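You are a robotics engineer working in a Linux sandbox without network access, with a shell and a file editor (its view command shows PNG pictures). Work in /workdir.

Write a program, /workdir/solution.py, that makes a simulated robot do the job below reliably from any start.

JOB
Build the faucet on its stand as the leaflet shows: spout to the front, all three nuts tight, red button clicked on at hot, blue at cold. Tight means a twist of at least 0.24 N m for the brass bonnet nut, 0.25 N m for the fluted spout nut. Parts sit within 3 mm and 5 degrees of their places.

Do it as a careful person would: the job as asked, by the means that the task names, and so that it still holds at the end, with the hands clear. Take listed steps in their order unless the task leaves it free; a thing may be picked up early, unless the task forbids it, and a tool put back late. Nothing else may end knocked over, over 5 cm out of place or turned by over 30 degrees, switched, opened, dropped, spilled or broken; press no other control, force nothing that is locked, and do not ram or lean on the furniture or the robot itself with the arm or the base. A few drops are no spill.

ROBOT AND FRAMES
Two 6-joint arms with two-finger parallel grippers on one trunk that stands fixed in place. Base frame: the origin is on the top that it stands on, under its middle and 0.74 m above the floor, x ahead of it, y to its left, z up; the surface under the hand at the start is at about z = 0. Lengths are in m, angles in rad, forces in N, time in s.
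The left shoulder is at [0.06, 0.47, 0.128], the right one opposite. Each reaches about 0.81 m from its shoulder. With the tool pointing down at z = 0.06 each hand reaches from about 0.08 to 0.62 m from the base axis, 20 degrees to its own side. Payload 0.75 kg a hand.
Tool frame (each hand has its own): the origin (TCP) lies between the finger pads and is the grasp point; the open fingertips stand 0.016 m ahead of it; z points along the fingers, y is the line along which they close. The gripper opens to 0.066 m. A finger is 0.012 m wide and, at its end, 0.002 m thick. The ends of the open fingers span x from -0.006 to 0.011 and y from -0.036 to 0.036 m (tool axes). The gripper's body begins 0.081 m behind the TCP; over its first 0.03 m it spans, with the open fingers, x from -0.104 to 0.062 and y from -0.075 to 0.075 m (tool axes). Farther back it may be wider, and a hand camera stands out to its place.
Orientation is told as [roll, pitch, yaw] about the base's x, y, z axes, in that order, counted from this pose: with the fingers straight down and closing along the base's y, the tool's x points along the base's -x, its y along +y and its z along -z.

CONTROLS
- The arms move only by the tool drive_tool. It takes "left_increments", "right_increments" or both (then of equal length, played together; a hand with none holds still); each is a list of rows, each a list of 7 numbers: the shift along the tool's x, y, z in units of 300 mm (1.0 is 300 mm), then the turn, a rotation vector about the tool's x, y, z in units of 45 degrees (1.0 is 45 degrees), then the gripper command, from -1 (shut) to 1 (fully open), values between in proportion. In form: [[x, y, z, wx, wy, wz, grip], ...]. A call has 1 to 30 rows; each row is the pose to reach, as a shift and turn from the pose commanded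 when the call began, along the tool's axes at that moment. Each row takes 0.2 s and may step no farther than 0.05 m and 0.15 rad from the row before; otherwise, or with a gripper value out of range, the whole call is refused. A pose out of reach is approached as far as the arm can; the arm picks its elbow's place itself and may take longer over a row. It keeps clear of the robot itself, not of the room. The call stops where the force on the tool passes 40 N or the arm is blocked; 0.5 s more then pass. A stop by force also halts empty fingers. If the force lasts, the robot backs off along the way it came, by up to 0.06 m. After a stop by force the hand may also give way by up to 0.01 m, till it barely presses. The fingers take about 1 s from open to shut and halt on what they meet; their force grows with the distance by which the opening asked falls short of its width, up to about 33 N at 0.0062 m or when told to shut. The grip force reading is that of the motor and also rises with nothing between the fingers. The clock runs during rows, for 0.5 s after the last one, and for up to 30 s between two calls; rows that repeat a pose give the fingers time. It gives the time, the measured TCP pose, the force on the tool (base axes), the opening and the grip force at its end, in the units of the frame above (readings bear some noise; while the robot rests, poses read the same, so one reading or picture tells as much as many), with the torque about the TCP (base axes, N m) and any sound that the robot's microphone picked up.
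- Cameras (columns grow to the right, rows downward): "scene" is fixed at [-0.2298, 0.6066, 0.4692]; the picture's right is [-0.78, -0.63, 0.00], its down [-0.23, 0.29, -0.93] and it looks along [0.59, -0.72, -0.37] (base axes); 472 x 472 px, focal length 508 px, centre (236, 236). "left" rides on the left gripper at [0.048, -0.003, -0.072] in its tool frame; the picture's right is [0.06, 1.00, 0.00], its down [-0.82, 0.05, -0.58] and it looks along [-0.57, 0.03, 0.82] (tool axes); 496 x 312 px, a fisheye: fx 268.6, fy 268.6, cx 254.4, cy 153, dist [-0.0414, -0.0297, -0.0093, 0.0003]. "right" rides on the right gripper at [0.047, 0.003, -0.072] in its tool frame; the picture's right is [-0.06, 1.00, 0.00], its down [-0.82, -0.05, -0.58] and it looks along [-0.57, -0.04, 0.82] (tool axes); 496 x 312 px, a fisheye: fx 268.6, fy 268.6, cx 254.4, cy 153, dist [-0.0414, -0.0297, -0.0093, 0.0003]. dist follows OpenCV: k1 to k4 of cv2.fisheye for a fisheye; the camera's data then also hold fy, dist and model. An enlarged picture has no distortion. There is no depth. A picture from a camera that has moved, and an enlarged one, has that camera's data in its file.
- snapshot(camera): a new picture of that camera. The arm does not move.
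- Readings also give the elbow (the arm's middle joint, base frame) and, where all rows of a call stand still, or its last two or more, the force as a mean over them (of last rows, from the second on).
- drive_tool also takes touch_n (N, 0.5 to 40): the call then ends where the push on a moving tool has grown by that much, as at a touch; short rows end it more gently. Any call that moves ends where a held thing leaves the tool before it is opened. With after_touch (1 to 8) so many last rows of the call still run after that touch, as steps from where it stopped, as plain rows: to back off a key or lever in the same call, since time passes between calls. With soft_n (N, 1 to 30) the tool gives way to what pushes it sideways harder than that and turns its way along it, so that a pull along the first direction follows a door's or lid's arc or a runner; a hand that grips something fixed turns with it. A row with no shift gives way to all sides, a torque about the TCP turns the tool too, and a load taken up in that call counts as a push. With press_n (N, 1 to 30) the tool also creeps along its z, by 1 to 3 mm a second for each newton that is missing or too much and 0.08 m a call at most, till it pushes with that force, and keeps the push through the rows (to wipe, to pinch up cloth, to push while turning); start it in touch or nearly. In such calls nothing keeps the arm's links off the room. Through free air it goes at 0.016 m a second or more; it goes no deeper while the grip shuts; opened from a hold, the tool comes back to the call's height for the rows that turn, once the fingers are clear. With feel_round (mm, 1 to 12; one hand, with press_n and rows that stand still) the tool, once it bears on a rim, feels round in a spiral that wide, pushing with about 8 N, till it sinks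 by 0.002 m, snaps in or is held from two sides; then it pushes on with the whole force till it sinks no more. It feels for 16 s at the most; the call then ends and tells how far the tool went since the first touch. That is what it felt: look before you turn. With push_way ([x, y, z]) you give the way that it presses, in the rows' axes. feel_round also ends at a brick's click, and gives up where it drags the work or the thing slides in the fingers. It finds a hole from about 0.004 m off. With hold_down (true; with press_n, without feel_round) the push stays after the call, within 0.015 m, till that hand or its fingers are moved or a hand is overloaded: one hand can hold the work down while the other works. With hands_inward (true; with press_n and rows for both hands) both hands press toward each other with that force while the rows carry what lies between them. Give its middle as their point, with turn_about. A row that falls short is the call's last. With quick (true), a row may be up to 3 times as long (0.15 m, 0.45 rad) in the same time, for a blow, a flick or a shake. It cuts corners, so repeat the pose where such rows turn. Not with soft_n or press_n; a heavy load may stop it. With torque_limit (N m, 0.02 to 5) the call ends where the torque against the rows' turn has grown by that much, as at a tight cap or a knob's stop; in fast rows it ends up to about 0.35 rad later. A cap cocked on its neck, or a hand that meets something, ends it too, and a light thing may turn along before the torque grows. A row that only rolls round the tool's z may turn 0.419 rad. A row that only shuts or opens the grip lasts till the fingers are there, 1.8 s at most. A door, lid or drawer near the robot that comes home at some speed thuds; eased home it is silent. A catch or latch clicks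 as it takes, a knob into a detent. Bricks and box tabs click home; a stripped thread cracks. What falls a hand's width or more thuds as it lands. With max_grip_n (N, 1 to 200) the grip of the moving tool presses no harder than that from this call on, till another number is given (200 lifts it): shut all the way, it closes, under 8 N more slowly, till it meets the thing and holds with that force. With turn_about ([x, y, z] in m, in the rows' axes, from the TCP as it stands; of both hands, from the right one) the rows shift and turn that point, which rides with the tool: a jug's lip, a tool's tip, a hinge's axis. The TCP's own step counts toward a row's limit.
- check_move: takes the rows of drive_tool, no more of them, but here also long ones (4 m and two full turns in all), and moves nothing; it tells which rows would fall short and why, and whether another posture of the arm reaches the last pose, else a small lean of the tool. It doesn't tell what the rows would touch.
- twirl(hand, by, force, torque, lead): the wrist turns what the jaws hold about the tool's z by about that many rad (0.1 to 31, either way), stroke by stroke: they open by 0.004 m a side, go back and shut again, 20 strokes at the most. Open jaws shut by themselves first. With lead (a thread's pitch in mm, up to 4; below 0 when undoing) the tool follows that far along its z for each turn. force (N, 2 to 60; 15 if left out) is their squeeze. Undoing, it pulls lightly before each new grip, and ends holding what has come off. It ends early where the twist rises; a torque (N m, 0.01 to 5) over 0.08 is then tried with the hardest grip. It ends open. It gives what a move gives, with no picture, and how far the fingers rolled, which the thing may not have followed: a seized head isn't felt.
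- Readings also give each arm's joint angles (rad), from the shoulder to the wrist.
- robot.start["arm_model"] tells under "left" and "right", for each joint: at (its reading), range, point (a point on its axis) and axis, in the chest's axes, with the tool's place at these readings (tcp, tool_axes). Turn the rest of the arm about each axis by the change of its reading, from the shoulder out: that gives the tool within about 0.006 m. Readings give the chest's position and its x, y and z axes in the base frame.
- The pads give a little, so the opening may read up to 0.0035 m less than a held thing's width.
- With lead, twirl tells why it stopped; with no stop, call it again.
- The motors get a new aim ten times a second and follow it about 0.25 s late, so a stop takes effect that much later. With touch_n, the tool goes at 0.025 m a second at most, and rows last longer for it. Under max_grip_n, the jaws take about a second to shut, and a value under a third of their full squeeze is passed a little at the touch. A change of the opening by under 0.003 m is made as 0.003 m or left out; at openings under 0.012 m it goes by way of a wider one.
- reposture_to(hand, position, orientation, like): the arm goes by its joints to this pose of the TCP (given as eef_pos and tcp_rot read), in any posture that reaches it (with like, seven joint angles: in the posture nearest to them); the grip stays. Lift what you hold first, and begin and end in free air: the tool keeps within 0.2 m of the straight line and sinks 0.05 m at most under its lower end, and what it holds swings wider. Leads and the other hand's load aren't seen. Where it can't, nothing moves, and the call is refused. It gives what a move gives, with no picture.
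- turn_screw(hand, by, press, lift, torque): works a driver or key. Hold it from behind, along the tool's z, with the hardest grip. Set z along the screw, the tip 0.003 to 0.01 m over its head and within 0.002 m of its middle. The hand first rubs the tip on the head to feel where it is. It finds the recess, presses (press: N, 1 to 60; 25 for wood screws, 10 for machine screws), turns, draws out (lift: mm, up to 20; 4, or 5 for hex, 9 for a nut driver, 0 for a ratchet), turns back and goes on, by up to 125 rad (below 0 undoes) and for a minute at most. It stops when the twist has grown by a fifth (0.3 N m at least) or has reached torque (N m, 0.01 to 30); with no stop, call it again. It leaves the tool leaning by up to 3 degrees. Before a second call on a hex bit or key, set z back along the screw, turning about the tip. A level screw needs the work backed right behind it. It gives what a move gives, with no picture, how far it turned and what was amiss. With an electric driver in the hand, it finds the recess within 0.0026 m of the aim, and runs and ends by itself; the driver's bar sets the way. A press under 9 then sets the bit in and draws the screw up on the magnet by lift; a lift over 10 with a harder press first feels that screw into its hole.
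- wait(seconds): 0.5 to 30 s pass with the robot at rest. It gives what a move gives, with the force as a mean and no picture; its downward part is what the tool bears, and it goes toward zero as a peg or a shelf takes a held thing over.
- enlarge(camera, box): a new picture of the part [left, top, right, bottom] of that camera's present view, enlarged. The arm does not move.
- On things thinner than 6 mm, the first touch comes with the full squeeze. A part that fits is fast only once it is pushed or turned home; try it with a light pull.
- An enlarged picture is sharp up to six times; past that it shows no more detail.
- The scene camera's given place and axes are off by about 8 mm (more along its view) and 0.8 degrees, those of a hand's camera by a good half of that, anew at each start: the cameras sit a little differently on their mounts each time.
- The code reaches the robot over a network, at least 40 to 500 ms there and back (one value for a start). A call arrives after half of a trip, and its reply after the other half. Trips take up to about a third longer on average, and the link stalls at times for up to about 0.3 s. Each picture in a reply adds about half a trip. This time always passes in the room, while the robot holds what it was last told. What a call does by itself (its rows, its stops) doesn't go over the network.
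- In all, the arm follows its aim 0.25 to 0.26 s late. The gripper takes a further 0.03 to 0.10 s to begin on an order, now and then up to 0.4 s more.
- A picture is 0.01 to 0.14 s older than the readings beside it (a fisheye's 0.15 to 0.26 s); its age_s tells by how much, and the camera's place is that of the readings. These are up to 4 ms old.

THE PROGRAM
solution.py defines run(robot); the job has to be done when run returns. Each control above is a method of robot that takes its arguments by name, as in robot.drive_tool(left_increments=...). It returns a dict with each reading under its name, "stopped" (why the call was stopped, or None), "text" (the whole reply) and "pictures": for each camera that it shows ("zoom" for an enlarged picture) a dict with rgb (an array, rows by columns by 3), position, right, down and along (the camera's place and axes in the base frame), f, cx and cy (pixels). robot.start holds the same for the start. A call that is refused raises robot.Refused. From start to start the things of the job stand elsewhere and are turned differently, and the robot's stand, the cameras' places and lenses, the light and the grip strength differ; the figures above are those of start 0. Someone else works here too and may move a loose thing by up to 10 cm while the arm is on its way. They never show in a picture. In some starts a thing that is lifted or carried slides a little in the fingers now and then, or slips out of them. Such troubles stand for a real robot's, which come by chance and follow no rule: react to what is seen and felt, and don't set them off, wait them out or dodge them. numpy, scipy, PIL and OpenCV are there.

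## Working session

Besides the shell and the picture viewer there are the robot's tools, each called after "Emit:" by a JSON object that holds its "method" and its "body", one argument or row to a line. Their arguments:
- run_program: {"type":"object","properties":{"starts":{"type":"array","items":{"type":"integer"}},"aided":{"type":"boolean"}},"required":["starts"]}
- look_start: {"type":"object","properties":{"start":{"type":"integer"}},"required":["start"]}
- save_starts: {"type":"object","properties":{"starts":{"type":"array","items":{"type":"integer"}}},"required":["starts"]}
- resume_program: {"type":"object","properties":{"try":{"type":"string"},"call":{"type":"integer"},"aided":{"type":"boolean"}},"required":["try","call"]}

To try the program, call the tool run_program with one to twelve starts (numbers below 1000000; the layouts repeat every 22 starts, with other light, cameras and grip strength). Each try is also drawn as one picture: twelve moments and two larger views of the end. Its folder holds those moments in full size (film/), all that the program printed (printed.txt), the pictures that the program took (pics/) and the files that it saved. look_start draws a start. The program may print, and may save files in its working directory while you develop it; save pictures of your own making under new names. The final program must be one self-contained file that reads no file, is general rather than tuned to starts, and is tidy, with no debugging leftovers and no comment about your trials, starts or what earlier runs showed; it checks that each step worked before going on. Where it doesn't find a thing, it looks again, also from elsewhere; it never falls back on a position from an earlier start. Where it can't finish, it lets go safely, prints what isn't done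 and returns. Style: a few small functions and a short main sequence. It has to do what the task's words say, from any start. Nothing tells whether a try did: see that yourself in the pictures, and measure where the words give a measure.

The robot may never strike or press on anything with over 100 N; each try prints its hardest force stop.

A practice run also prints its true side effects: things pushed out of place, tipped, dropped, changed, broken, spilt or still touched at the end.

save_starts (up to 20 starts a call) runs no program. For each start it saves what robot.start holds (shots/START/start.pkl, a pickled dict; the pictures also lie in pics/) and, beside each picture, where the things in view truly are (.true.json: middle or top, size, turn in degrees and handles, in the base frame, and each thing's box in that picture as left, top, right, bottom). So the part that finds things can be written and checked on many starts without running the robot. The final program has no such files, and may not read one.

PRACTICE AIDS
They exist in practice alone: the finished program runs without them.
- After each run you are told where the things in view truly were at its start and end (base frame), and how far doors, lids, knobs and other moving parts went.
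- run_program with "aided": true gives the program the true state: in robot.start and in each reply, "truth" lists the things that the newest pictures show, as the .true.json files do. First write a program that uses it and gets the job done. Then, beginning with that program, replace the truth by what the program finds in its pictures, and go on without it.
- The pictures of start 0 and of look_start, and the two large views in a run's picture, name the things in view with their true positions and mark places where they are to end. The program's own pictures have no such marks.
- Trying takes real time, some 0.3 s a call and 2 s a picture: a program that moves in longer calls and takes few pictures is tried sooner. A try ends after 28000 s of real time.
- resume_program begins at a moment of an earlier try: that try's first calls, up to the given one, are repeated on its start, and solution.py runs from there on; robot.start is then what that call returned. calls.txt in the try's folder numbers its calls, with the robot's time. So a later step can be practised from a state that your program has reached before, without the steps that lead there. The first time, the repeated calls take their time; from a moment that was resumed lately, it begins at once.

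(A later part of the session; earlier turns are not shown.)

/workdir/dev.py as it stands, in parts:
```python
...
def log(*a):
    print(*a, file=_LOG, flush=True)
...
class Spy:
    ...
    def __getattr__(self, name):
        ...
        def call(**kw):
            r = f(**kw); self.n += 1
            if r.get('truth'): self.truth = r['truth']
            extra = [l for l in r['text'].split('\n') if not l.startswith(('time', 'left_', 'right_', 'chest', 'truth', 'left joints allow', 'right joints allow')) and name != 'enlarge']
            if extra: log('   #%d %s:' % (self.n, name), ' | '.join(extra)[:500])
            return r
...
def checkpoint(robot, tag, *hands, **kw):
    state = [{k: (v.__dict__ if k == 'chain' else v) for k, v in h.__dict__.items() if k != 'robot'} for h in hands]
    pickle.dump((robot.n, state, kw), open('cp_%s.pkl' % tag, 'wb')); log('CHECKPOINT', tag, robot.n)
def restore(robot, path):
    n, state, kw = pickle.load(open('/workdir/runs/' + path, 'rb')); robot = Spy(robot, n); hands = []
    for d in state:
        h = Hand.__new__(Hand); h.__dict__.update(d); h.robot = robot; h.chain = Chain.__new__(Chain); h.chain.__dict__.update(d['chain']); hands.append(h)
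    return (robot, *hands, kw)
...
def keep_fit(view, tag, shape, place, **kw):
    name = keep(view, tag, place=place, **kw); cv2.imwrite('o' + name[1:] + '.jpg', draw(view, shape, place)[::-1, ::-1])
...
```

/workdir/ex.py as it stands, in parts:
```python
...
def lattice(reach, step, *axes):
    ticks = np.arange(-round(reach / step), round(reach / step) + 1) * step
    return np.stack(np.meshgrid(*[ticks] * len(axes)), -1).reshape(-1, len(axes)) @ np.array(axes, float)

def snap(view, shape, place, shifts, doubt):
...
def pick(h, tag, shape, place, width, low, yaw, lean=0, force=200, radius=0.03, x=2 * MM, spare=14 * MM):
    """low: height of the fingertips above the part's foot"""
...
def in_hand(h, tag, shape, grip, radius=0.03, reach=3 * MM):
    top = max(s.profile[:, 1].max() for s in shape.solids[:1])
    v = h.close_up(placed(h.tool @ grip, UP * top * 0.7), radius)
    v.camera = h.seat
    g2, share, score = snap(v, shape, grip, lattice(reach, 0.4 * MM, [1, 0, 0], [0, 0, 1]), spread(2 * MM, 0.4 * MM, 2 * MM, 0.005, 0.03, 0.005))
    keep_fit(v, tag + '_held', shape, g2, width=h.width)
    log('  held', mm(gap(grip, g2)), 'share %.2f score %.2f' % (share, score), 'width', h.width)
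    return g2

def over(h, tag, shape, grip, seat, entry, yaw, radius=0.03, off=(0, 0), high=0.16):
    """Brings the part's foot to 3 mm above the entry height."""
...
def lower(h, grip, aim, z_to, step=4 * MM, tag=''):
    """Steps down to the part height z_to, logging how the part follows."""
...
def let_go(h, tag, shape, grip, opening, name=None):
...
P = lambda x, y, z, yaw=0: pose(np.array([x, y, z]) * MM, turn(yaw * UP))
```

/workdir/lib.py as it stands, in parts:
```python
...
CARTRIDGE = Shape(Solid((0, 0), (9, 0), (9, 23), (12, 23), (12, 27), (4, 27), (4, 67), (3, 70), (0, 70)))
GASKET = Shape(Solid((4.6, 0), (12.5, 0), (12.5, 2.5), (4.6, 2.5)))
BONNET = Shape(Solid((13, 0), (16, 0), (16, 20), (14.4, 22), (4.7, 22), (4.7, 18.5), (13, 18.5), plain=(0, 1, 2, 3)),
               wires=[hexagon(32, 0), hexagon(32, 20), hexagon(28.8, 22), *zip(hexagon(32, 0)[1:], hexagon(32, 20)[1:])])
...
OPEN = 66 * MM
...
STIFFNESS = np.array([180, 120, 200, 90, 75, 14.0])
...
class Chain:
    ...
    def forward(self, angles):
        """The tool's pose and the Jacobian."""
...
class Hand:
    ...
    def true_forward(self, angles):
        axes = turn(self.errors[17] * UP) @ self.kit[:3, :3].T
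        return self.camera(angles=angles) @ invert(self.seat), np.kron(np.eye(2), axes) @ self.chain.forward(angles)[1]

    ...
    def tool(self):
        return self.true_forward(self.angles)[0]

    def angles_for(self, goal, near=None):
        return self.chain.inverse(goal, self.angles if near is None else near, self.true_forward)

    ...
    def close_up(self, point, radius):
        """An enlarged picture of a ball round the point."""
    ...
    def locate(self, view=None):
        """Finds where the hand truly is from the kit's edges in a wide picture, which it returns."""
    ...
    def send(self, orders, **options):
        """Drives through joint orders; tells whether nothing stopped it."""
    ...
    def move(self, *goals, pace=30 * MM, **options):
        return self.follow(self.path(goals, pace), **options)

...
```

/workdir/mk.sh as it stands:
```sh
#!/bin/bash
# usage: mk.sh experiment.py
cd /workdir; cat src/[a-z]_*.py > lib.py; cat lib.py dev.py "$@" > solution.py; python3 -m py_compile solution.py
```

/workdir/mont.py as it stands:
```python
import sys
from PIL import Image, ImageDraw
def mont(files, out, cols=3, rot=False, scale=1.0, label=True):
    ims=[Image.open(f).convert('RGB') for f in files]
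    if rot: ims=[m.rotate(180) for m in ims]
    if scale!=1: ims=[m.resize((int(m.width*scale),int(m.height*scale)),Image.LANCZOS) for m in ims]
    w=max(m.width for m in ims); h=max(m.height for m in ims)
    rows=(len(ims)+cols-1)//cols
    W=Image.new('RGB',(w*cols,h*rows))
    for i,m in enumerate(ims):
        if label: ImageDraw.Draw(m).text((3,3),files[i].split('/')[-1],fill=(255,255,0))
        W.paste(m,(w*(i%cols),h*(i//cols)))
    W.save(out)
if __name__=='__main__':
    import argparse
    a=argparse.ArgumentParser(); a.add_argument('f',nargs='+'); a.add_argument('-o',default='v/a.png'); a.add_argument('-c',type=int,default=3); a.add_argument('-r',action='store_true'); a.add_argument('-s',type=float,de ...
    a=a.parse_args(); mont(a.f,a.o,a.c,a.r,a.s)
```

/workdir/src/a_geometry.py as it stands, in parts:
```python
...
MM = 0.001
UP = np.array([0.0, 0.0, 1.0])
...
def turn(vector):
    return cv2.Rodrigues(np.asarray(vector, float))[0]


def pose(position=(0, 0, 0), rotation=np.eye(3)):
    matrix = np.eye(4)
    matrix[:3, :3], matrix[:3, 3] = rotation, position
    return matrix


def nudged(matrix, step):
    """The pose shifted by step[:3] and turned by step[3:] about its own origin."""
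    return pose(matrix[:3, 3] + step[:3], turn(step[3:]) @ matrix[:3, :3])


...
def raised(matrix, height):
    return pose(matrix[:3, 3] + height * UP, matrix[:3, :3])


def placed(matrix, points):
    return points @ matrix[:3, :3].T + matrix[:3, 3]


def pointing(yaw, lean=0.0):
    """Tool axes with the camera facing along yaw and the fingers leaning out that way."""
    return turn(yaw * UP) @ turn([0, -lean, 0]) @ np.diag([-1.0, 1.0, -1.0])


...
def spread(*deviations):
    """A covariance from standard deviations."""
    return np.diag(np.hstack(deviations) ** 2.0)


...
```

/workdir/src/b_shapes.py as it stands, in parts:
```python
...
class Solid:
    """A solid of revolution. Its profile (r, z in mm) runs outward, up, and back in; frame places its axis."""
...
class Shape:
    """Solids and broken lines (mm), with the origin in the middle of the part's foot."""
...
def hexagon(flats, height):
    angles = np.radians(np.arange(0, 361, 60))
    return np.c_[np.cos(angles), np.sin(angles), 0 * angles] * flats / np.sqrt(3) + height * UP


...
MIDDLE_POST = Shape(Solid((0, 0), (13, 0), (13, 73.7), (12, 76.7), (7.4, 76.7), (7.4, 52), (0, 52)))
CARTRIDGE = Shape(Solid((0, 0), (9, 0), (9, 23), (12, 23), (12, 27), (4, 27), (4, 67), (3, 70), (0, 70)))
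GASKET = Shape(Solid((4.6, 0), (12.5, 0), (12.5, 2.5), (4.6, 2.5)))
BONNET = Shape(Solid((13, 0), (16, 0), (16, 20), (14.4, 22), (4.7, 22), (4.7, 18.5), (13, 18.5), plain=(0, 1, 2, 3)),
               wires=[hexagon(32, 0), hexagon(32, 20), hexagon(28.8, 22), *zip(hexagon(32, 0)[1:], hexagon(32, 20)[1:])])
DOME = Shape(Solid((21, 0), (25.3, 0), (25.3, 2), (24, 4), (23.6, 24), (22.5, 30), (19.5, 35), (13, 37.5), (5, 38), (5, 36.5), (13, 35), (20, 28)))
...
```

```bash
cd /workdir; cat > lg <<'EOF'
#!/bin/bash
d=$(ls -d /workdir/runs/${1:-*}* | tail -1); echo $d; sed 's/  */ /g; s/\[ /[/g' $d/dev.log | cut -c1-${2:-220}
EOF
chmod +x lg; ./lg
```

```text
/workdir/runs/012_start0
plate at [120.03 -0.57 11.86] share 0.46 score 0.19
 grasp miss [0.84 0.1 0.67 0.41 -0.08 0.1 ]
 shut: width 0.0554 grip 33.0 moved [1.02 0.03 0.15 0.44 -0.26 0.48]
 grip [2.08 0.24 17.48]
 held [-0.23 0.01 -2.72 0.16 -1.36 -0.01] share 0.67 score 0.22 width 0.0554
 held [-0.31 -0.07 0.18 0.08 -0.65 -0.01] share 0.55 score 0.23 width 0.0554
 approach 4 [-0.43 -0.02 0.06 0.19 0.21 -0.09]
CHECKPOINT plate_over 58
 aim z 104.4 part [0.31 -0.22 106.44] tilt [-0.21 0.19] F [3. 2.5 3. ] w 0.0554 
 aim z 99.4 part [0.49 -0.12 101.56] tilt [-0.1 0.2] F [2.1 2.5 3.7] w 0.0554 
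 aim z 94.4 part [0.55 0.07 96.14] tilt [-0.22 0.2 ] F [2.7 2. 2.8] w 0.0554 
 aim z 89.4 part [0.57 -0.83 90.73] tilt [-0.22 0.2 ] F [3. 1.9 3.1] w 0.0554 
 aim z 84.4 part [0.36 -0.13 86.55] tilt [-0.11 0.21] F [1.8 1.6 2.3] w 0.0554 
 aim z 79.4 part [0.51 -0.54 80.93] tilt [-0.23 0.21] F [1.9 3.2 2.8] w 0.0554 
 aim z 74.4 part [0.6 0.07 76.35] tilt [-0.12 0.22] F [2.1 2.1 2.2] w 0.0554 
 aim z 69.4 part [0.36 -0.15 72.14] tilt [-0.24 0.22] F [3. 1.8 4.4] w 0.0554 
 aim z 64.4 part [0.68 -0.44 68.04] tilt [-0.24 0.22] F [2.3 1. 5.5] w 0.0554 
 aim z 59.4 part [0.93 -0.75 64.72] tilt [-0.36 0.21] F [1.5 0.4 13.1] w 0.0554 
 aim z 54.4 part [0.58 -0.62 58.01] tilt [-0.36 0.1 ] F [2.3 0.3 5. ] w 0.0554 
 aim z 49.4 part [0.56 -0.52 52.92] tilt [-0.25 0.11] F [1.3 -0.9 5.8] w 0.0554 
 aim z 44.4 part [0.88 0.19 48.52] tilt [-0.25 0.06] F [1.5 0.2 6.1] w 0.0554 
 aim z 39.4 part [0.62 0.48 44.22] tilt [-0.26 0.07] F [3. 1.3 10.7] w 0.0554 
 aim z 36.0 part [0.55 0.44 44.08] tilt [-0.36 -0.16] F [4.5 3.9 16.6] w 0.0554 
plate set [0.27 3.3 47.89] share 0.43 ('plate', array([-1., 1., 49.]), 'z', [0.042, 0.056], 'yaw', -90.0, 'tilt', 0)
CHECKPOINT plate 79
cartridge at [-42.99 -195.5 11.68] share 0.64 score 0.67
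 grasp miss [-0.58 0.06 -0.56 -0.05 0.22 -0.17]
 shut: width 0.0221 grip 32.9 moved [-0.29 -0.02 -0.59 -0.12 -0.01 -0.01]
 grip [2.44 0.14 35.96]
 held [0.63 -0.12 0.32 0.06 1.46 -0. ] share 0.73 score 0.50 width 0.0221
 held [0.14 -0. -0.03 -0.01 0.12 0. ] share 0.72 score 0.55 width 0.0221
 approach 1 [0.23 0.16 1.16 0.42 -0.05 -0.11]
CHECKPOINT cart_over 93
 aim z 73.0 part [0.15 -101.73 71.73] tilt [-0.08 0.38] F [1.3 0.9 4.8] w 0.0221 
 aim z 69.0 part [0.33 -101.74 69.37] tilt [-0.18 0.08] F [3.4 2.4 12.6] w 0.0221 
 aim z 65.0 part [0.91 -101.45 67.62] tilt [-0.42 -0.09] F [2. 0.7 14.9] w 0.0221 
 aim z 61.0 part [1.38 -101.3 65.95] tilt [-0.64 -0.35] F [2.4 -0.4 18.9] w 0.0221 
 aim z 57.0 part [2.07 -100.18 64.76] tilt [-0.9 -0.73] F [2.3 0. 20.6] w 0.0221 
 aim z 53.0 part [3.23 -99.17 63.79] tilt [-1.13 -1.06] F [0.6 -2.2 23.9] w 0.0221 
 aim z 49.0 part [3.8 -98.72 62.63] tilt [-1.36 -1.31] F [0.1 -3.5 30.2] w 0.0221 
 aim z 45.0 part [4.15 -98.4 61.18] tilt [-1.55 -1.53] F [-1.5 -2.9 32.6] w 0.0221 
 aim z 41.0 part [4.59 -98.18 59.73] tilt [-1.74 -1.74] F [-2.7 -5.6 36.1] w 0.0221 
 aim z 37.0 part [4.91 -97.61 57.46] tilt [-2.01 -2.04] F [-1.7 -7. 34.5] w 0.0219 
 aim z 36.0 part [5.06 -97.57 56.94] tilt [-2.08 -2.13] F [-3.8 -8.5 34.3] w 0.0219 
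cartridge set [3.19 -99.18 60.94] share 0.47 ('cartridge', array([3., -98., 98.]), 'z', [0.062, 0.135], 'yaw', -44.0, 'tilt', 8)
CHECKPOINT cart 110
```

```bash
cd /workdir; python3 mont.py -c 4 -s 0.75 -o v/a.png runs/012_start0/o0*.jpg
```

```text
(no output)
```

View /workdir/v/a.png

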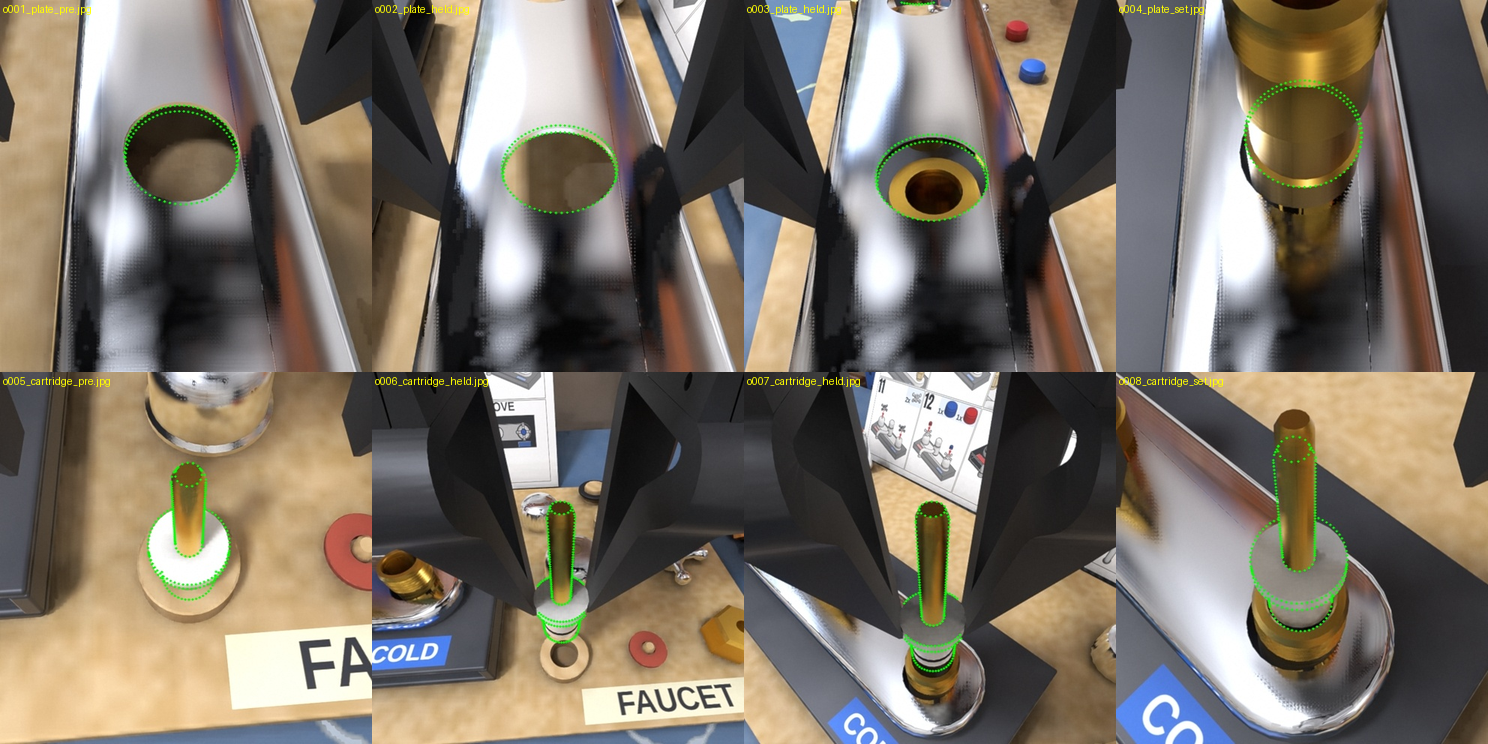

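```bash
cd /workdir; cat >> ex.py <<'EOF'

def push(h, grip, aim, z_to, most=30, step=3 * MM, tag='', least=0):
    z0 = (aim @ grip)[2, 3]; force = 0
    for k in range(40):
        z = (h.tool @ grip)[2, 3]
        a = h.angles_for(raised(aim, z - step - z0))
        J = h.true_forward(a)[1]
        way = np.linalg.solve(J, [0, 0, -1, 0, 0, 0]); way = np.clip(way / 0.5, -1, 1)
        order = a + h.bias + way * h.play - force * J[2] / STIFFNESS
        ok = h.send([(h.order + order) / 2, order])
        p = h.tool @ grip
        Jc = h.chain.forward(h.angles); m = h.reply[h.side + '_moment'] - np.cross(0.2 * Jc[0][:3, 2], h.force)
        log('  %s F %2d part' % (tag, force), p[:3, 3] * 1000, 'tilt', np.degrees(p[:2, 2]), 'F', h.force, 'w', h.width, 'lead', ((h.order - h.angles - h.bias) * 1000).round(), 'tau', -Jc[1].T @ np.r_[h.force, m], '' if ok else h.reply['stopped'])
        if not ok: break
        if z - p[2, 3] < step / 2:
            if force >= most or (p[2, 3] < z_to and force >= least): break
            force += 4
        elif z - p[2, 3] > 1.5 * step: force = max(0, force - 4)
EOF
cat > e4.py <<'EOF'

def run(robot):
    robot, L, R, k = restore(robot, '012_start0/cp_cart_over.pkl')
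    g, aim = k['g'], k['aim']
    push(R, g, aim, 0.052, 32, least=32)
    let_go(R, 'cartridge', CARTRIDGE, g, 36 * MM)
    checkpoint(robot, 'cart', L, R)
EOF
./mk.sh ex.py e4.py
```

```text
(no output)
```

Emit:
{"method": "resume_program", "body": {
  "try": "012_start0",
  "call": 93,
  "aided": true
}}

```text
start 0: the program ran to its end; ended at 143 s after 17 calls; force stops 1, the hardest at 44 N; side effects: none; picture: runs/013_start0/film.png
truly, at the start (base frame, m): chrome deck plate middle [0.409, -0.08, 0.019], turned -90.0 degrees; valve cartridge middle [0.246, 0.115, 0.047], turned -90.0 degrees; fiber gasket middle [0.246, 0.172, 0.022], turned -90.0 degrees; chrome dome middle [0.316, 0.128, 0.031], turned -90.0 degrees; cross handle middle [0.329, 0.218, 0.022], turned -90.0 degrees; spout seal ring middle [0.44, -0.325, 0.022], turned -90.0 degrees; valve cartridge middle [0.246, -0.275, 0.047], turned -90.0 degrees; fiber gasket middle [0.246, -0.332, 0.022], turned -90.0 degrees; chrome dome middle [0.316, -0.288, 0.031], turned -90.0 degrees; cross handle middle [0.329, -0.378, 0.022], turned -90.0 degrees; spout seal ring middle [0.44, -0.395, 0.022], turned -90.0 degrees; swing spout middle [0.439, 0.169, 0.045], turned -180.0 degrees; spray diverter middle [0.384, -0.33, 0.03], turned -90.0 degrees; brass bonnet nut middle [0.252, 0.246, 0.023], turned -22.0 degrees; red index button middle [0.382, 0.185, 0.019], turned -90.0 degrees; brass bonnet nut middle [0.252, -0.395, 0.023], turned -90.0 degrees
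truly, at the end (base frame, m): chrome deck plate middle [0.288, -0.079, 0.049], turned -90.0 degrees; valve cartridge middle [0.246, 0.115, 0.047], turned -90.0 degrees; fiber gasket middle [0.246, 0.172, 0.022], turned -90.0 degrees; chrome dome middle [0.316, 0.128, 0.031], turned -90.0 degrees; cross handle middle [0.329, 0.218, 0.022], turned -90.0 degrees; spout seal ring middle [0.44, -0.325, 0.022], turned -90.0 degrees; valve cartridge middle [0.288, -0.181, 0.09], turned -44.0 degrees; fiber gasket middle [0.246, -0.332, 0.022], turned -90.0 degrees; chrome dome middle [0.316, -0.288, 0.031], turned -90.0 degrees; cross handle middle [0.329, -0.378, 0.022], turned -90.0 degrees; spout seal ring middle [0.44, -0.395, 0.022], turned -90.0 degrees; swing spout middle [0.439, 0.169, 0.045], turned -180.0 degrees; spray diverter middle [0.384, -0.33, 0.03], turned -90.0 degrees; brass bonnet nut middle [0.252, 0.246, 0.023], turned -22.0 degrees; red index button middle [0.382, 0.185, 0.019], turned -90.0 degrees; brass bonnet nut middle [0.252, -0.395, 0.023], turned -90.0 degrees
```

```bash
cd /workdir; ./lg; head -3 runs/012_start0/calls.txt; tail -2 runs/012_start0/calls.txt
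```

```text
/workdir/runs/013_start0
 F 0 part [0.19 -101.46 72.14] tilt [0.01 0.3 ] F [1.6 1.2 4.2] w 0.0221 lead [-2. 10. 12. 3. -9. -1.] tau [0.25 0.95 1.15 -0.1 -0.23 -0.05] 
 F 0 part [0.62 -102.09 70.43] tilt [-0.16 0.45] F [2.2 1.8 12.8] w 0.0221 lead [-2. 13. 15. 8. -15. -4.] tau [0.28 3.73 3.43 -0.06 -0.43 -0.02] 
 F 0 part [0.65 -102.17 69.51] tilt [-0.2 0.41] F [1.9 1.4 14. ] w 0.0221 lead [-2. 15. 15. 8. -17. -4.] tau [0.29 4.22 3.67 -0.04 -0.46 -0.03] 
 F 4 part [0.62 -102.02 66.07] tilt [-0.27 0.17] F [2.6 2.6 12.5] w 0.0221 lead [-2. 26. 13. 6. -3. -3.] tau [0.2 3.59 3.57 0.05 -0.3 0. ] 
 F 4 part [0.97 -101.77 65.35] tilt [-0.35 0.08] F [-0.4 0.5 19.6] w 0.0221 lead [-1. 30. 18. 7. -9. -3.] tau [-0.26 6.6 4.93 0.09 -0.46 0.06] 
 F 8 part [0.6 -101.99 61.9 ] tilt [-0.07 0.14] F [1.5 2.5 19.9] w 0.0221 lead [0. 38. 20. 3. -4. 1.] tau [-0.07 6.38 5.46 -0.11 -0.34 -0.04] 
 F 8 part [0.5 -101.93 58.81] tilt [-0.04 0.19] F [2.3 0.8 20.5] w 0.0221 lead [0. 37. 22. 3. -7. 0.] tau [0.5 6.73 5.46 -0.1 -0.36 -0.01] 
 F 8 part [0.55 -102.02 55.1 ] tilt [-0.08 0.15] F [1.9 1.5 19.6] w 0.0221 lead [0. 37. 19. 3. -3. -0.] tau [0.27 6.36 5.24 -0.03 -0.36 -0.04] 
 F 8 part [0.26 -101.83 54.4 ] tilt [-0.08 0.15] F [0.9 1.6 30.9] w 0.0221 lead [-1. 42. 25. 3. -13. -1.] tau [-0.08 10.24 7.92 -0.15 -0.66 -0. ] 
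 F 12 part [0.26 -101.73 54.3 ] tilt [-0.08 0.15] F [0.3 1.5 37.6] w 0.0221 lead [-1. 55. 32. 4. -14. -1.] tau [-0.25 12.67 9.6 -0.01 -0.73 0.03] 
 #104 drive_tool: stops so far: 1, the hardest at 44 N | stopped in row 2 (right hand): the force on the tool passed its limit at 44 N (the readings are from after the stop); the commanded pose is now the measured one
 F 16 part [0.47 -101.84 54.67] tilt [-0.24 0.14] F [2.1 2.3 4.4] w 0.0221 lead [1. 7. 7. 2. -4. 2.] tau [0.11 0.8 1.3 0.19 -0.29 0.02] stopped in row 2 (right hand): the force on the tool passed its limit at 44 N (the r
 #105 drive_tool: stops so far: 1, the hardest at 44 N
 #106 drive_tool: stops so far: 1, the hardest at 44 N
 #107 drive_tool: stops so far: 1, the hardest at 44 N
 #108 drive_tool: stops so far: 1, the hardest at 44 N
cartridge set [0.04 -101.12 52.86] share 0.78 ('cartridge', array([-1., -101., 90.]), 'z', [0.055, 0.125], 'yaw', -44.0, 'tilt', 1)
CHECKPOINT cart 110
1 3.0 s drive_tool
2 4.2 s drive_tool
3 4.3 s enlarge
109 142.8 s enlarge
110 143.0 s enlarge
```

```bash
cd /workdir; sed -i 's/STIFFNESS = .*/STIFFNESS = np.array([200, 200, 320, 90, 70, 14.0])/' src/c_hand.py
python3 - <<'EOF'
s=open('ex.py').read()
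s=s.replace("if force >= most or (p[2, 3] < z_to and force >= least): break","if force >= most or h.force[2] > 33 or (p[2, 3] < z_to and h.force[2] >= least): break")
s=s.replace(", 'lead', ((h.order - h.angles - h.bias) * 1000).round(), 'tau', -Jc[1].T @ np.r_[h.force, m]","")
open('ex.py','w').write(s)
s=open('dev.py').read()
s=s.replace("'chest', 'truth',","'chest', 'truth', 'stops so far',")
open('dev.py','w').write(s)
EOF
cat > e4.py <<'EOF'

def run(robot):
    robot, L, R, k = restore(robot, '012_start0/cp_plate.pkl')
    g = pick(R, 'cartridge', CARTRIDGE, P(-43, -195, 12), 8 * MM, 28 * MM, 0.0, radius=0.045)
    g, aim = over(R, 'cartridge', CARTRIDGE, g, (0, -0.1016), 0.074, 0.8, radius=0.04, high=0.13)
    checkpoint(robot, 'cart_over', L, R, g=g, aim=aim)
    push(R, g, aim, 0.052, 40, least=30)
    let_go(R, 'cartridge', CARTRIDGE, g, 24 * MM)
    checkpoint(robot, 'cart', L, R)
    g = pick(R, 'gasket', GASKET, P(-43, -252, 20), 25 * MM, -2 * MM, 0.0, force=10, radius=0.025)
    g, aim = over(R, 'gasket', GASKET, g, (0, -0.1016), 0.121, 0.8, radius=0.025)
    checkpoint(robot, 'gasket_over', L, R, g=g, aim=aim)
    lower(R, g, aim, 0.078, 5 * MM)
    let_go(R, 'gasket', GASKET, g, 36 * MM)
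    checkpoint(robot, 'gasket', L, R)
    g = pick(R, 'nut', BONNET, P(-37, -315, 12), 32 * MM, 6 * MM, 0.0, x=0)
    g, aim = over(R, 'nut', BONNET, g, (0, -0.1016), 0.104, 0.8)
    checkpoint(robot, 'nut_over', L, R, g=g, aim=aim)
    lower(R, g, aim, 0.064, 5 * MM)
    checkpoint(robot, 'nut_on', L, R, g=g, aim=aim)
EOF
./mk.sh ex.py e4.py
```

```text
(no output)
```

Emit:
{"method": "resume_program", "body": {
  "try": "012_start0",
  "call": 79,
  "aided": true
}}

```text
start 0: the program ran to its end; ended at 218 s after 87 calls; force stops 1, the hardest at 46 N; side effects: tf cartridge1 is still touched; picture: runs/014_start0/film.png
truly, at the start (base frame, m): chrome deck plate middle [0.409, -0.08, 0.019], turned -90.0 degrees; valve cartridge middle [0.246, 0.115, 0.047], turned -90.0 degrees; fiber gasket middle [0.246, 0.172, 0.022], turned -90.0 degrees; chrome dome middle [0.316, 0.128, 0.031], turned -90.0 degrees; cross handle middle [0.329, 0.218, 0.022], turned -90.0 degrees; spout seal ring middle [0.44, -0.325, 0.022], turned -90.0 degrees; valve cartridge middle [0.246, -0.275, 0.047], turned -90.0 degrees; fiber gasket middle [0.246, -0.332, 0.022], turned -90.0 degrees; chrome dome middle [0.316, -0.288, 0.031], turned -90.0 degrees; cross handle middle [0.329, -0.378, 0.022], turned -90.0 degrees; spout seal ring middle [0.44, -0.395, 0.022], turned -90.0 degrees; swing spout middle [0.439, 0.169, 0.045], turned -180.0 degrees; spray diverter middle [0.384, -0.33, 0.03], turned -90.0 degrees; brass bonnet nut middle [0.252, 0.246, 0.023], turned -22.0 degrees; red index button middle [0.382, 0.185, 0.019], turned -90.0 degrees; brass bonnet nut middle [0.252, -0.395, 0.023], turned -90.0 degrees
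truly, at the end (base frame, m): chrome deck plate middle [0.288, -0.078, 0.049], turned -90.0 degrees; valve cartridge middle [0.246, 0.115, 0.047], turned -90.0 degrees; fiber gasket middle [0.246, 0.172, 0.022], turned -90.0 degrees; chrome dome middle [0.316, 0.128, 0.031], turned -90.0 degrees; cross handle middle [0.329, 0.218, 0.022], turned -90.0 degrees; spout seal ring middle [0.44, -0.325, 0.022], turned -90.0 degrees; valve cartridge middle [0.288, -0.179, 0.088], turned -31.0 degrees; fiber gasket middle [0.121, -0.095, 0.002], turned 8.0 degrees; chrome dome middle [0.316, -0.288, 0.031], turned -90.0 degrees; cross handle middle [0.329, -0.378, 0.022], turned -90.0 degrees; spout seal ring middle [0.44, -0.395, 0.022], turned -90.0 degrees; swing spout middle [0.439, 0.169, 0.045], turned -180.0 degrees; spray diverter middle [0.384, -0.33, 0.03], turned -90.0 degrees; brass bonnet nut middle [0.252, 0.246, 0.023], turned -22.0 degrees; red index button middle [0.382, 0.185, 0.019], turned -90.0 degrees; brass bonnet nut middle [0.253, -0.388, 0.023], turned -87.0 degrees
```

```bash
cd /workdir; ./lg; python3 mont.py -c 4 -s 0.7 -o v/a.png $(ls -d runs/* | tail -1)/o0*.jpg
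```

```text
/workdir/runs/014_start0
cartridge at [-42.97 -195.36 11.72] share 0.61 score 0.61
 grasp miss [-0.37 0.38 0.09 0. 0.16 0.2 ]
 shut: width 0.0064 grip 32.6 moved [-0.1 -0.1 -0.2 -0. -0. -0. ]
 grip [2.4 0.48 43.71]
 held [-0.27 -0.05 -2.74 0.03 -2.83 0. ] share 0.53 score 0.23 width 0.0064
 held [-0.01 0.03 0.49 0.03 0.4 0. ] share 0.53 score 0.21 width 0.0064
 approach 4 [0.1 0.88 -0.34 -0.07 -0.1 0.09]
CHECKPOINT cart_over 96
 F 0 part [0.52 -101.44 75.41] tilt [-0.02 -0.19] F [1.4 1. 4.8] w 0.0064 
 F 0 part [1. -101.41 73.81] tilt [-0.11 -0.12] F [0.8 1.1 4.9] w 0.0064 
 F 0 part [1.21 -101.51 73.11] tilt [-0.11 -0.12] F [1.4 -0.8 10.8] w 0.0064 
 F 4 part [1.38 -101.36 72.68] tilt [-0.18 -0.21] F [1.5 1.3 12. ] w 0.0064 
 F 8 part [0.94 -101.29 69.73] tilt [0.02 -0.15] F [1.3 2. 14.6] w 0.0064 
 F 8 part [0.85 -101.39 67.93] tilt [0.01 -0.15] F [2.7 2.9 17.6] w 0.0064 
 F 8 part [0.99 -101.06 67.52] tilt [-0.02 -0.19] F [1.9 2. 19.8] w 0.0064 
 F 12 part [0.96 -101.24 66.41] tilt [-0.11 -0.11] F [1.5 1.5 20.3] w 0.0064 
 F 16 part [1.03 -101.78 61.58] tilt [0.07 0.11] F [2.6 1.9 20. ] w 0.0064 
 F 12 part [0.75 -101.92 60.01] tilt [0.06 0.27] F [1.3 1.2 19.1] w 0.0064 
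 F 12 part [0.61 -101.59 58.24] tilt [0.13 0.36] F [1.7 1.1 19.3] w 0.0064 
 F 12 part [0.52 -101.79 56.24] tilt [0.13 0.37] F [2.1 0.8 20.2] w 0.0064 
 F 12 part [0.73 -101.89 54.24] tilt [0.13 0.37] F [2.3 0.8 20.6] w 0.0064 
 F 12 part [0.73 -101.89 54.04] tilt [0.13 0.37] F [2.8 1.4 25.8] w 0.0064 
 F 16 part [0.87 -101.59 53.06] tilt [-0.06 0.07] F [3.5 2.4 33.9] w 0.0067 
cartridge set [-0.4 -101.9 50.04] share 0.77 ('cartridge', array([0., -101., 87.]), 'z', [0.052, 0.123], 'yaw', -44.0, 'tilt', 2)
CHECKPOINT cart 117
gasket at [-43.17 -252.55 20.59] share 0.84 score 0.50
 grasp miss [0.64 -0.06 1.12 0.07 -0.3 0.21]
 shut: width 0.0244 grip 8.8 moved [0.52 0.37 -0.23 0.06 -0.17 0.05]
 grip [1.84 -0.43 12.65]
 held [0.16 -0.11 0.38 0.05 0.04 0. ] share 0.85 score 0.42 width 0.0244
 held [0.09 0.02 -0.17 -0.07 0.44 0. ] share 0.64 score 0.31 width 0.0244
 approach 2 [-0.26 -0.32 0.61 0.01 -0.09 0.34]
CHECKPOINT gasket_over 132
 aim z 119.4 part [1.07 -100.26 120.88] tilt [0.02 -0.08] F [1.5 1.8 9.9] w 0.0244 
 aim z 114.4 part [1.77 -99.72 118.19] tilt [-0.3 -0.33] F [2.3 2.6 11.8] w 0.0248 
 aim z 109.4 part [1.81 -99.78 113.76] tilt [-0.37 -0.5 ] F [0.6 2.2 9.2] w 0.0242 
 aim z 104.4 part [1.22 -99.8 106.59] tilt [-0.26 -0.44] F [1.8 1.7 8.3] w 0.0214 
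 aim z 99.4 part [1.47 -99.72 102.17] tilt [-0.34 -0.45] F [0.5 -0.1 6.8] w 0.0207 
 aim z 94.4 part [0.44 -101.08 95.44] tilt [-0.12 -0.18] F [-0.3 0.5 6.8] w 0.0177 
 aim z 89.4 part [-0.03 -101.36 90.74] tilt [0.22 0.21] F [-1.1 -1.5 7.6] w 0.0145 
 aim z 84.4 part [0.26 -101.38 85.21] tilt [0.01 0.17] F [-1.4 -3.1 7.9] w 0.012 
 aim z 79.4 part [0.41 -101.16 82.17] tilt [-0.11 0.04] F [0. -3. 11.8] w 0.011 
 aim z 78.0 part [0.41 -101.16 82.17] tilt [-0.11 0.04] F [-1.8 -3.9 12.2] w 0.0108 
gasket set [2.49 -99.65 68.69] share 0.44 ('gasket', array([2., -100., 121.]), 'z', [0.116, 0.126], 'yaw', -45.0, 'tilt', 11)
CHECKPOINT gasket 148
nut at [-37.26 -315.44 11.57] share 0.47 score 0.32
 grasp miss [-0.21 -0.46 -0.47 -0.16 -0.14 -0.15]
 shut: width 0.0311 grip 33.3 moved [0. -0.01 -0.4 -0. -0. -0. ]
 grip [0.16 -0.52 22.07]
 held [-1.18 -0.26 2.38 -0.06 1.03 0.01] share 0.54 score 0.30 width 0.0311
 #159 drive_tool: stopped in row 6 (right hand): the held thing left the tool; the commanded pose is now the measured one
 held [2.36 -0.1 -3.67 -0.3 -0.4 0.01] share 0.16 score -0.00 width 0.0
 approach 4 [-0.08 -3.89 -8.71 -1.67 0.84 -0.19]
CHECKPOINT nut_over 165
 #166 drive_tool: stopped in row 2 (right hand): the force on the tool passed its limit at 46 N (the readings are from after the stop); the commanded pose is now the measured one
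 aim z 95.8 part [1.84 -98.36 115.75] tilt [-1.04 -1.73] F [-1.2 -3.8 0.3] w 0.0 stopped in row 2 (right hand): the force on the tool passed its limit at 46 N (the readings are from after the stop); the commanded pose is
CHECKPOINT nut_on 166
```

View /workdir/v/a.png

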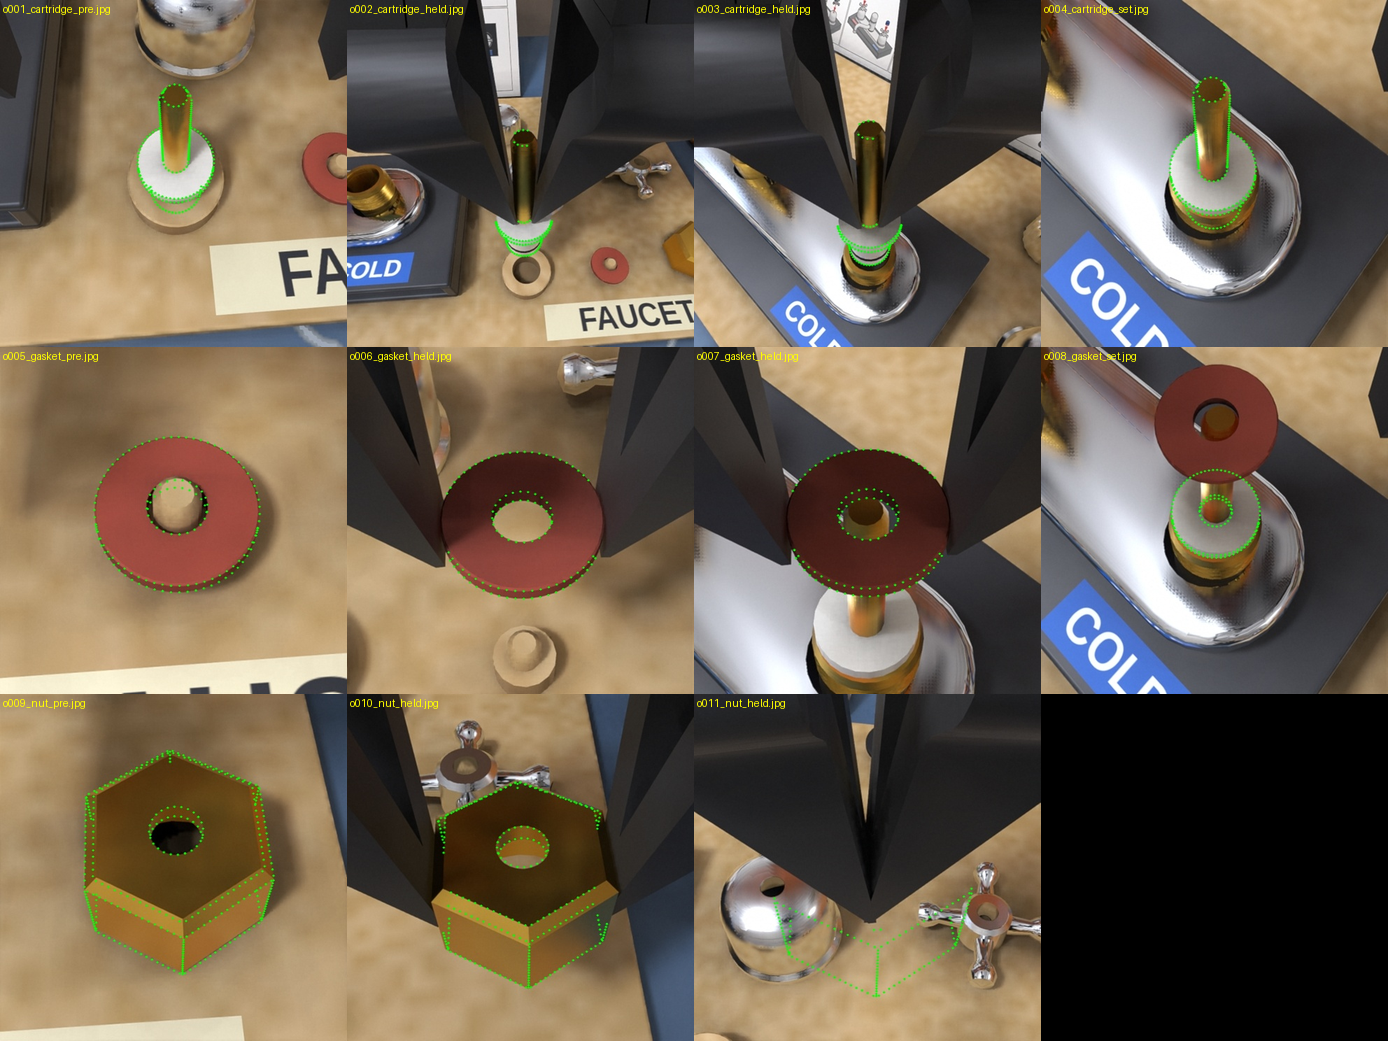

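```bash
cd /workdir; python3 - <<'EOF'
s=open('src/b_shapes.py').read()
s=s.replace("CARTRIDGE = ","STEM = Shape(Solid((0, 0), (4, 0), (4, 17), (3, 20), (0, 20), plain=(1,)))\nCARTRIDGE = ")
s=s.replace("[hexagon(32, 0), hexagon(32, 20), hexagon(28.8, 22), *zip(hexagon(32, 0)[1:], hexagon(32, 20)[1:])]","[hexagon(32, 0), hexagon(32, 20), hexagon(29.2, 22), *zip(hexagon(32, 0)[1:], hexagon(32, 20)[1:])]")
open('src/b_shapes.py','w').write(s)
s=open('ex.py').read()
s=s.replace("spread(2 * MM, 0.4 * MM, 2 * MM, 0.005, 0.03, 0.005))\n    keep_fit(v, tag + '_held'","spread(2 * MM, 0.4 * MM, 2 * MM, 0.005, 0.03, 0.005))\n    keep_fit(v, tag + '_held'")
s=s.replace("'width', h.width)\n    return g2","'width', h.width)\n    return g2 if USE_HELD else grip")
s+='''
USE_HELD = False
def stem(h, y, yaw):
    h.opening = OPEN
    h.move(raised(h.tool, 0.15 - h.tool[2, 3]), pose([0, y, 0.155], pointing(yaw)), rest=2)
    h.locate()
    v = h.close_up(np.array([0, y, 0.112]), 0.02)
    p, share, score = snap(v, STEM, pose([0, y, 0.102]), lattice(4 * MM, 0.3 * MM, [1, 0, 0], [0, 1, 0]), spread(3 * MM, 3 * MM, 0.1 * MM, 0.02, 0.02, 0.001))
    keep_fit(v, 'stem', STEM, p)
    tip = placed(p, 0.02 * UP)
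    log('stem tip', tip * 1000, 'share %.2f' % share, np.degrees(p[:2, 2]))
    return tip
'''
open('ex.py','w').write(s)
EOF
cat > e4.py <<'EOF'

def run(robot):
    robot, L, R, k = restore(robot, '014_start0/cp_cart.pkl')
    stem(R, -0.1016, 0.0); tip = stem(R, -0.1016, 1.4); tip = stem(R, -0.1016, 0.8)
    g = pick(R, 'gasket', GASKET, P(-43, -252, 20.4), 25 * MM, -2 * MM, 0.0, force=200, radius=0.025)
    g, aim = over(R, 'gasket', GASKET, g, tip, 0.122, 0.8, radius=0.025)
    checkpoint(robot, 'gasket_over', L, R, g=g, aim=aim)
    lower(R, g, aim, 0.079, 5 * MM)
    let_go(R, 'gasket', GASKET, g, 36 * MM)
    tip = stem(R, -0.1016, 0.8)
    checkpoint(robot, 'gasket', L, R, tip=tip)
    g = pick(R, 'nut', BONNET, P(-37, -315, 12), 32 * MM, 6 * MM, 0.0, x=0)
    g, aim = over(R, 'nut', BONNET, g, tip, 0.104, 0.8)
    checkpoint(robot, 'nut_over', L, R, g=g, aim=aim)
    lower(R, g, aim, 0.066, 5 * MM)
    checkpoint(robot, 'nut_on', L, R, g=g, aim=aim)
EOF
./mk.sh ex.py e4.py
```

```text
(no output)
```

Emit:
{"method": "resume_program", "body": {
  "try": "014_start0",
  "call": 117,
  "aided": true
}}

```text
start 0: the program ran to its end; ended at 233 s after 69 calls; force stops 0; side effects: tf bonnet1 is still touched; picture: runs/015_start0/film.png
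truly, at the start (base frame, m): chrome deck plate middle [0.409, -0.08, 0.019], turned -90.0 degrees; valve cartridge middle [0.246, 0.115, 0.047], turned -90.0 degrees; fiber gasket middle [0.246, 0.172, 0.022], turned -90.0 degrees; chrome dome middle [0.316, 0.128, 0.031], turned -90.0 degrees; cross handle middle [0.329, 0.218, 0.022], turned -90.0 degrees; spout seal ring middle [0.44, -0.325, 0.022], turned -90.0 degrees; valve cartridge middle [0.246, -0.275, 0.047], turned -90.0 degrees; fiber gasket middle [0.246, -0.332, 0.022], turned -90.0 degrees; chrome dome middle [0.316, -0.288, 0.031], turned -90.0 degrees; cross handle middle [0.329, -0.378, 0.022], turned -90.0 degrees; spout seal ring middle [0.44, -0.395, 0.022], turned -90.0 degrees; swing spout middle [0.439, 0.169, 0.045], turned -180.0 degrees; spray diverter middle [0.384, -0.33, 0.03], turned -90.0 degrees; brass bonnet nut middle [0.252, 0.246, 0.023], turned -22.0 degrees; red index button middle [0.382, 0.185, 0.019], turned -90.0 degrees; brass bonnet nut middle [0.252, -0.395, 0.023], turned -90.0 degrees
truly, at the end (base frame, m): chrome deck plate middle [0.288, -0.078, 0.049], turned -90.0 degrees; valve cartridge middle [0.246, 0.115, 0.047], turned -90.0 degrees; fiber gasket middle [0.246, 0.172, 0.022], turned -90.0 degrees; chrome dome middle [0.316, 0.128, 0.031], turned -90.0 degrees; cross handle middle [0.329, 0.218, 0.022], turned -90.0 degrees; spout seal ring middle [0.44, -0.325, 0.022], turned -90.0 degrees; valve cartridge middle [0.29, -0.18, 0.087], turned -44.0 degrees; fiber gasket middle [0.291, -0.179, 0.09], turned -44.0 degrees; chrome dome middle [0.316, -0.288, 0.031], turned -90.0 degrees; cross handle middle [0.329, -0.378, 0.022], turned -90.0 degrees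; spout seal ring middle [0.44, -0.395, 0.022], turned -90.0 degrees; swing spout middle [0.439, 0.169, 0.045], turned -180.0 degrees; spray diverter middle [0.384, -0.33, 0.03], turned -90.0 degrees; brass bonnet nut middle [0.252, 0.246, 0.023], turned -22.0 degrees; red index button middle [0.382, 0.185, 0.019], turned -90.0 degrees; brass bonnet nut middle [0.291, -0.179, 0.085], turned -44.0 degrees
```

```bash
cd /workdir; ./lg
```

```text
/workdir/runs/015_start0
stem tip [1.43 -99.82 122. ] share 0.33 [-0.94 0.05]
stem tip [1.55 -99.51 121.99] share 0.35 [-0.63 1.15]
stem tip [1.42 -99.8 122. ] share 0.64 [-0.24 1.09]
gasket at [-43.17 -252.64 20.46] share 0.82 score 0.47
 grasp miss [0.15 -0.68 0.51 0.03 -0.24 0.13]
 shut: width 0.0237 grip 33.1 moved [-0.1 -0.1 -0.3 -0. -0. -0. ]
 grip [1.7 -0.58 13.19]
 held [0.16 -0.13 0.35 0.08 0. 0. ] share 0.87 score 0.40 width 0.0237
 held [0.22 -0.13 0.26 0.02 0.45 0. ] share 0.66 score 0.30 width 0.0237
 approach 2 [0.3 -0.06 2.48 0.12 0.11 -0.18]
CHECKPOINT gasket_over 141
 aim z 120.6 part [1.79 -99.14 121.48] tilt [-0.26 -0.05] F [-0.5 -1.9 4. ] w 0.0237 
 aim z 115.6 part [2.42 -99.2 120.44] tilt [-0.37 -0.18] F [0.8 1. 12.3] w 0.0237 
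 aim z 110.6 part [2.61 -98.56 118.68] tilt [-0.6 -0.44] F [1.6 -0.1 19.5] w 0.0237 
 aim z 105.6 part [2.75 -98.94 115.54] tilt [-0.72 -0.57] F [0.5 -0.2 19.3] w 0.0237 
 aim z 100.6 part [2.61 -99. 112.28] tilt [-0.91 -0.78] F [-1.1 -2.3 19.2] w 0.0237 
 aim z 95.6 part [2.94 -98.96 108.2 ] tilt [-0.92 -0.61] F [-1.4 -4.1 20.4] w 0.0237 
 aim z 90.6 part [2.93 -99.18 103.22] tilt [-0.86 -0.51] F [-2.5 -6.1 21.2] w 0.0237 
 aim z 85.6 part [2.85 -99.5 97.03] tilt [-0.82 -0.46] F [-3.6 -6.9 22.3] w 0.0237 
 aim z 80.6 part [2.67 -99.81 92.63] tilt [-0.83 -0.45] F [-2.3 -5.8 20.9] w 0.0237 
 aim z 79.0 part [2.62 -99.71 89.91] tilt [-0.9 -0.55] F [-2.5 -5. 20.5] w 0.0237 
gasket set [0.85 -100.3 89.57] share 0.56 ('gasket', array([1., -100., 91.]), 'z', [0.089, 0.093], 'yaw', -44.0, 'tilt', 1)
stem tip [1.67 -99.18 122. ] share 0.64 [-0.18 0.99]
CHECKPOINT gasket 160
nut at [-37.2 -315.44 11.41] share 0.46 score 0.30
 grasp miss [0.38 -0.58 -0.69 -0.28 -0.21 0.12]
 shut: width 0.0311 grip 32.9 moved [0.7 -0.45 -0.23 -0.17 -0.24 0.05]
 grip [0.33 -0.17 22.46]
 held [-1.36 -0.25 1.88 0.06 -1.08 -0.06] share 0.40 score 0.27 width 0.0311
 held [-2.09 -0.23 3.68 -0.1 -0.55 0.15] share 0.50 score 0.22 width 0.0311
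 approach 4 [-0.55 0.77 2.32 0.26 0.17 0.02]
CHECKPOINT nut_over 177
 aim z 103.9 part [2.23 -100.12 103.06] tilt [-0.24 0.18] F [0.6 0.2 4.4] w 0.0311 
 aim z 98.9 part [2.13 -100.34 98.64] tilt [-0.41 0.18] F [0.5 1.5 5.2] w 0.0311 
 aim z 93.9 part [1.92 -100.58 93.76] tilt [-0.34 0.27] F [-0.7 -0.2 5.2] w 0.0311 
 aim z 88.9 part [2.02 -100.72 88.88] tilt [-0.27 0.36] F [-2.1 -1.1 5.9] w 0.0311 
 aim z 83.9 part [1.95 -100.83 83.78] tilt [-0.27 0.37] F [-0.9 -1.1 5.5] w 0.0311 
 aim z 78.9 part [1.58 -101.14 78.28] tilt [-0.28 0.37] F [-1.2 -0.5 6.2] w 0.0311 
 aim z 73.9 part [1.72 -100.87 76.08] tilt [-0.33 0.42] F [0.6 -0.2 15.1] w 0.0311 
 aim z 68.9 part [1.82 -101.04 75.21] tilt [-0.55 0.08] F [-2.3 -3.9 22.2] w 0.0311 
 aim z 66.0 part [2.01 -100.86 74.96] tilt [-0.74 -0.13] F [-3.8 -4.8 26.9] w 0.0311 
CHECKPOINT nut_on 186
```

```bash
cd /workdir; cat >> ex.py <<'EOF'

def spin(h, centre, angle, press, steps=6, pitch=0.0, **kw):
    """Turns the tool about the vertical through centre by angle (about +z), pressing."""
    t0 = h.tool
    for k in range(1, steps + 1):
        orders = []
        z = h.tool[2, 3]
        n = int(abs(angle) / steps / 0.12) + 1
        for j in range(1, n + 1):
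            rot = turn(angle * (k - 1 + j / n) / steps * UP)
            t = pose([*centre, 0], rot) @ pose([-centre[0], -centre[1], 0]) @ t0
            t[2, 3] = z - (1 * MM if press else 0)
            a = h.angles_for(t); J = h.true_forward(a)[1]
            way = np.clip(np.linalg.solve(J, [0, 0, -1 if press else 0, 0, 0, 0]) / 0.5, -1, 1); way[5] = -np.sign(angle)
            orders.append(a + h.bias + way * h.play - press * J[2] / STIFFNESS)
        ok = h.send(orders, **kw)
        log('  spin %4.0f' % np.degrees(angle * k / steps), h.tool[:3, 3] * 1000, 'F', h.force, 'M', np.array(h.reply[h.side + '_moment']), 'lead6 %.0f' % ((h.order - h.angles - h.bias)[5] * 1000), 'q6 %.2f' % h.angles[5], 'w', h.width, '' if ok else h.reply['stopped'])
        if not ok or (h.order - h.angles - h.bias)[5] > 0.04: return False
    return True
EOF
cat > e4.py <<'EOF'

def run(robot):
    robot, L, R, k = restore(robot, '015_start0/cp_gasket_over.pkl')
    g, aim = k['g'], k['aim']
    push(R, g, aim, 0.080, 40, step=5 * MM, least=25)
    let_go(R, 'gasket', GASKET, g, 36 * MM)
    tip = stem(R, -0.1016, 0.8)
    checkpoint(robot, 'gasket', L, R, tip=tip)
    g = pick(R, 'nut', BONNET, P(-37, -315, 12), 32 * MM, 6 * MM, 0.0, x=0)
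    g, aim = over(R, 'nut', BONNET, g, tip, 0.104, 2.0)
    checkpoint(robot, 'nut_over', L, R, g=g, aim=aim)
    aim = nudged(aim, np.r_[-tip[0], -0.1016 - tip[1], 0, 0, 0, 0] * 0.7)
    lower(R, g, k['aim'] if False else nudged(aim, -np.r_[-tip[0], -0.1016 - tip[1], 0, 0, 0, 0] * 0.7), 0.090, 8 * MM)
    push(R, g, aim, 0.080, 4, step=4 * MM)
    checkpoint(robot, 'nut_on', L, R, g=g, aim=aim)
    spin(R, (0, -0.1016), -np.pi, 4, 9)
    checkpoint(robot, 'nut_1', L, R, g=g, aim=aim)
EOF
./mk.sh ex.py e4.py
```

```text
(no output)
```

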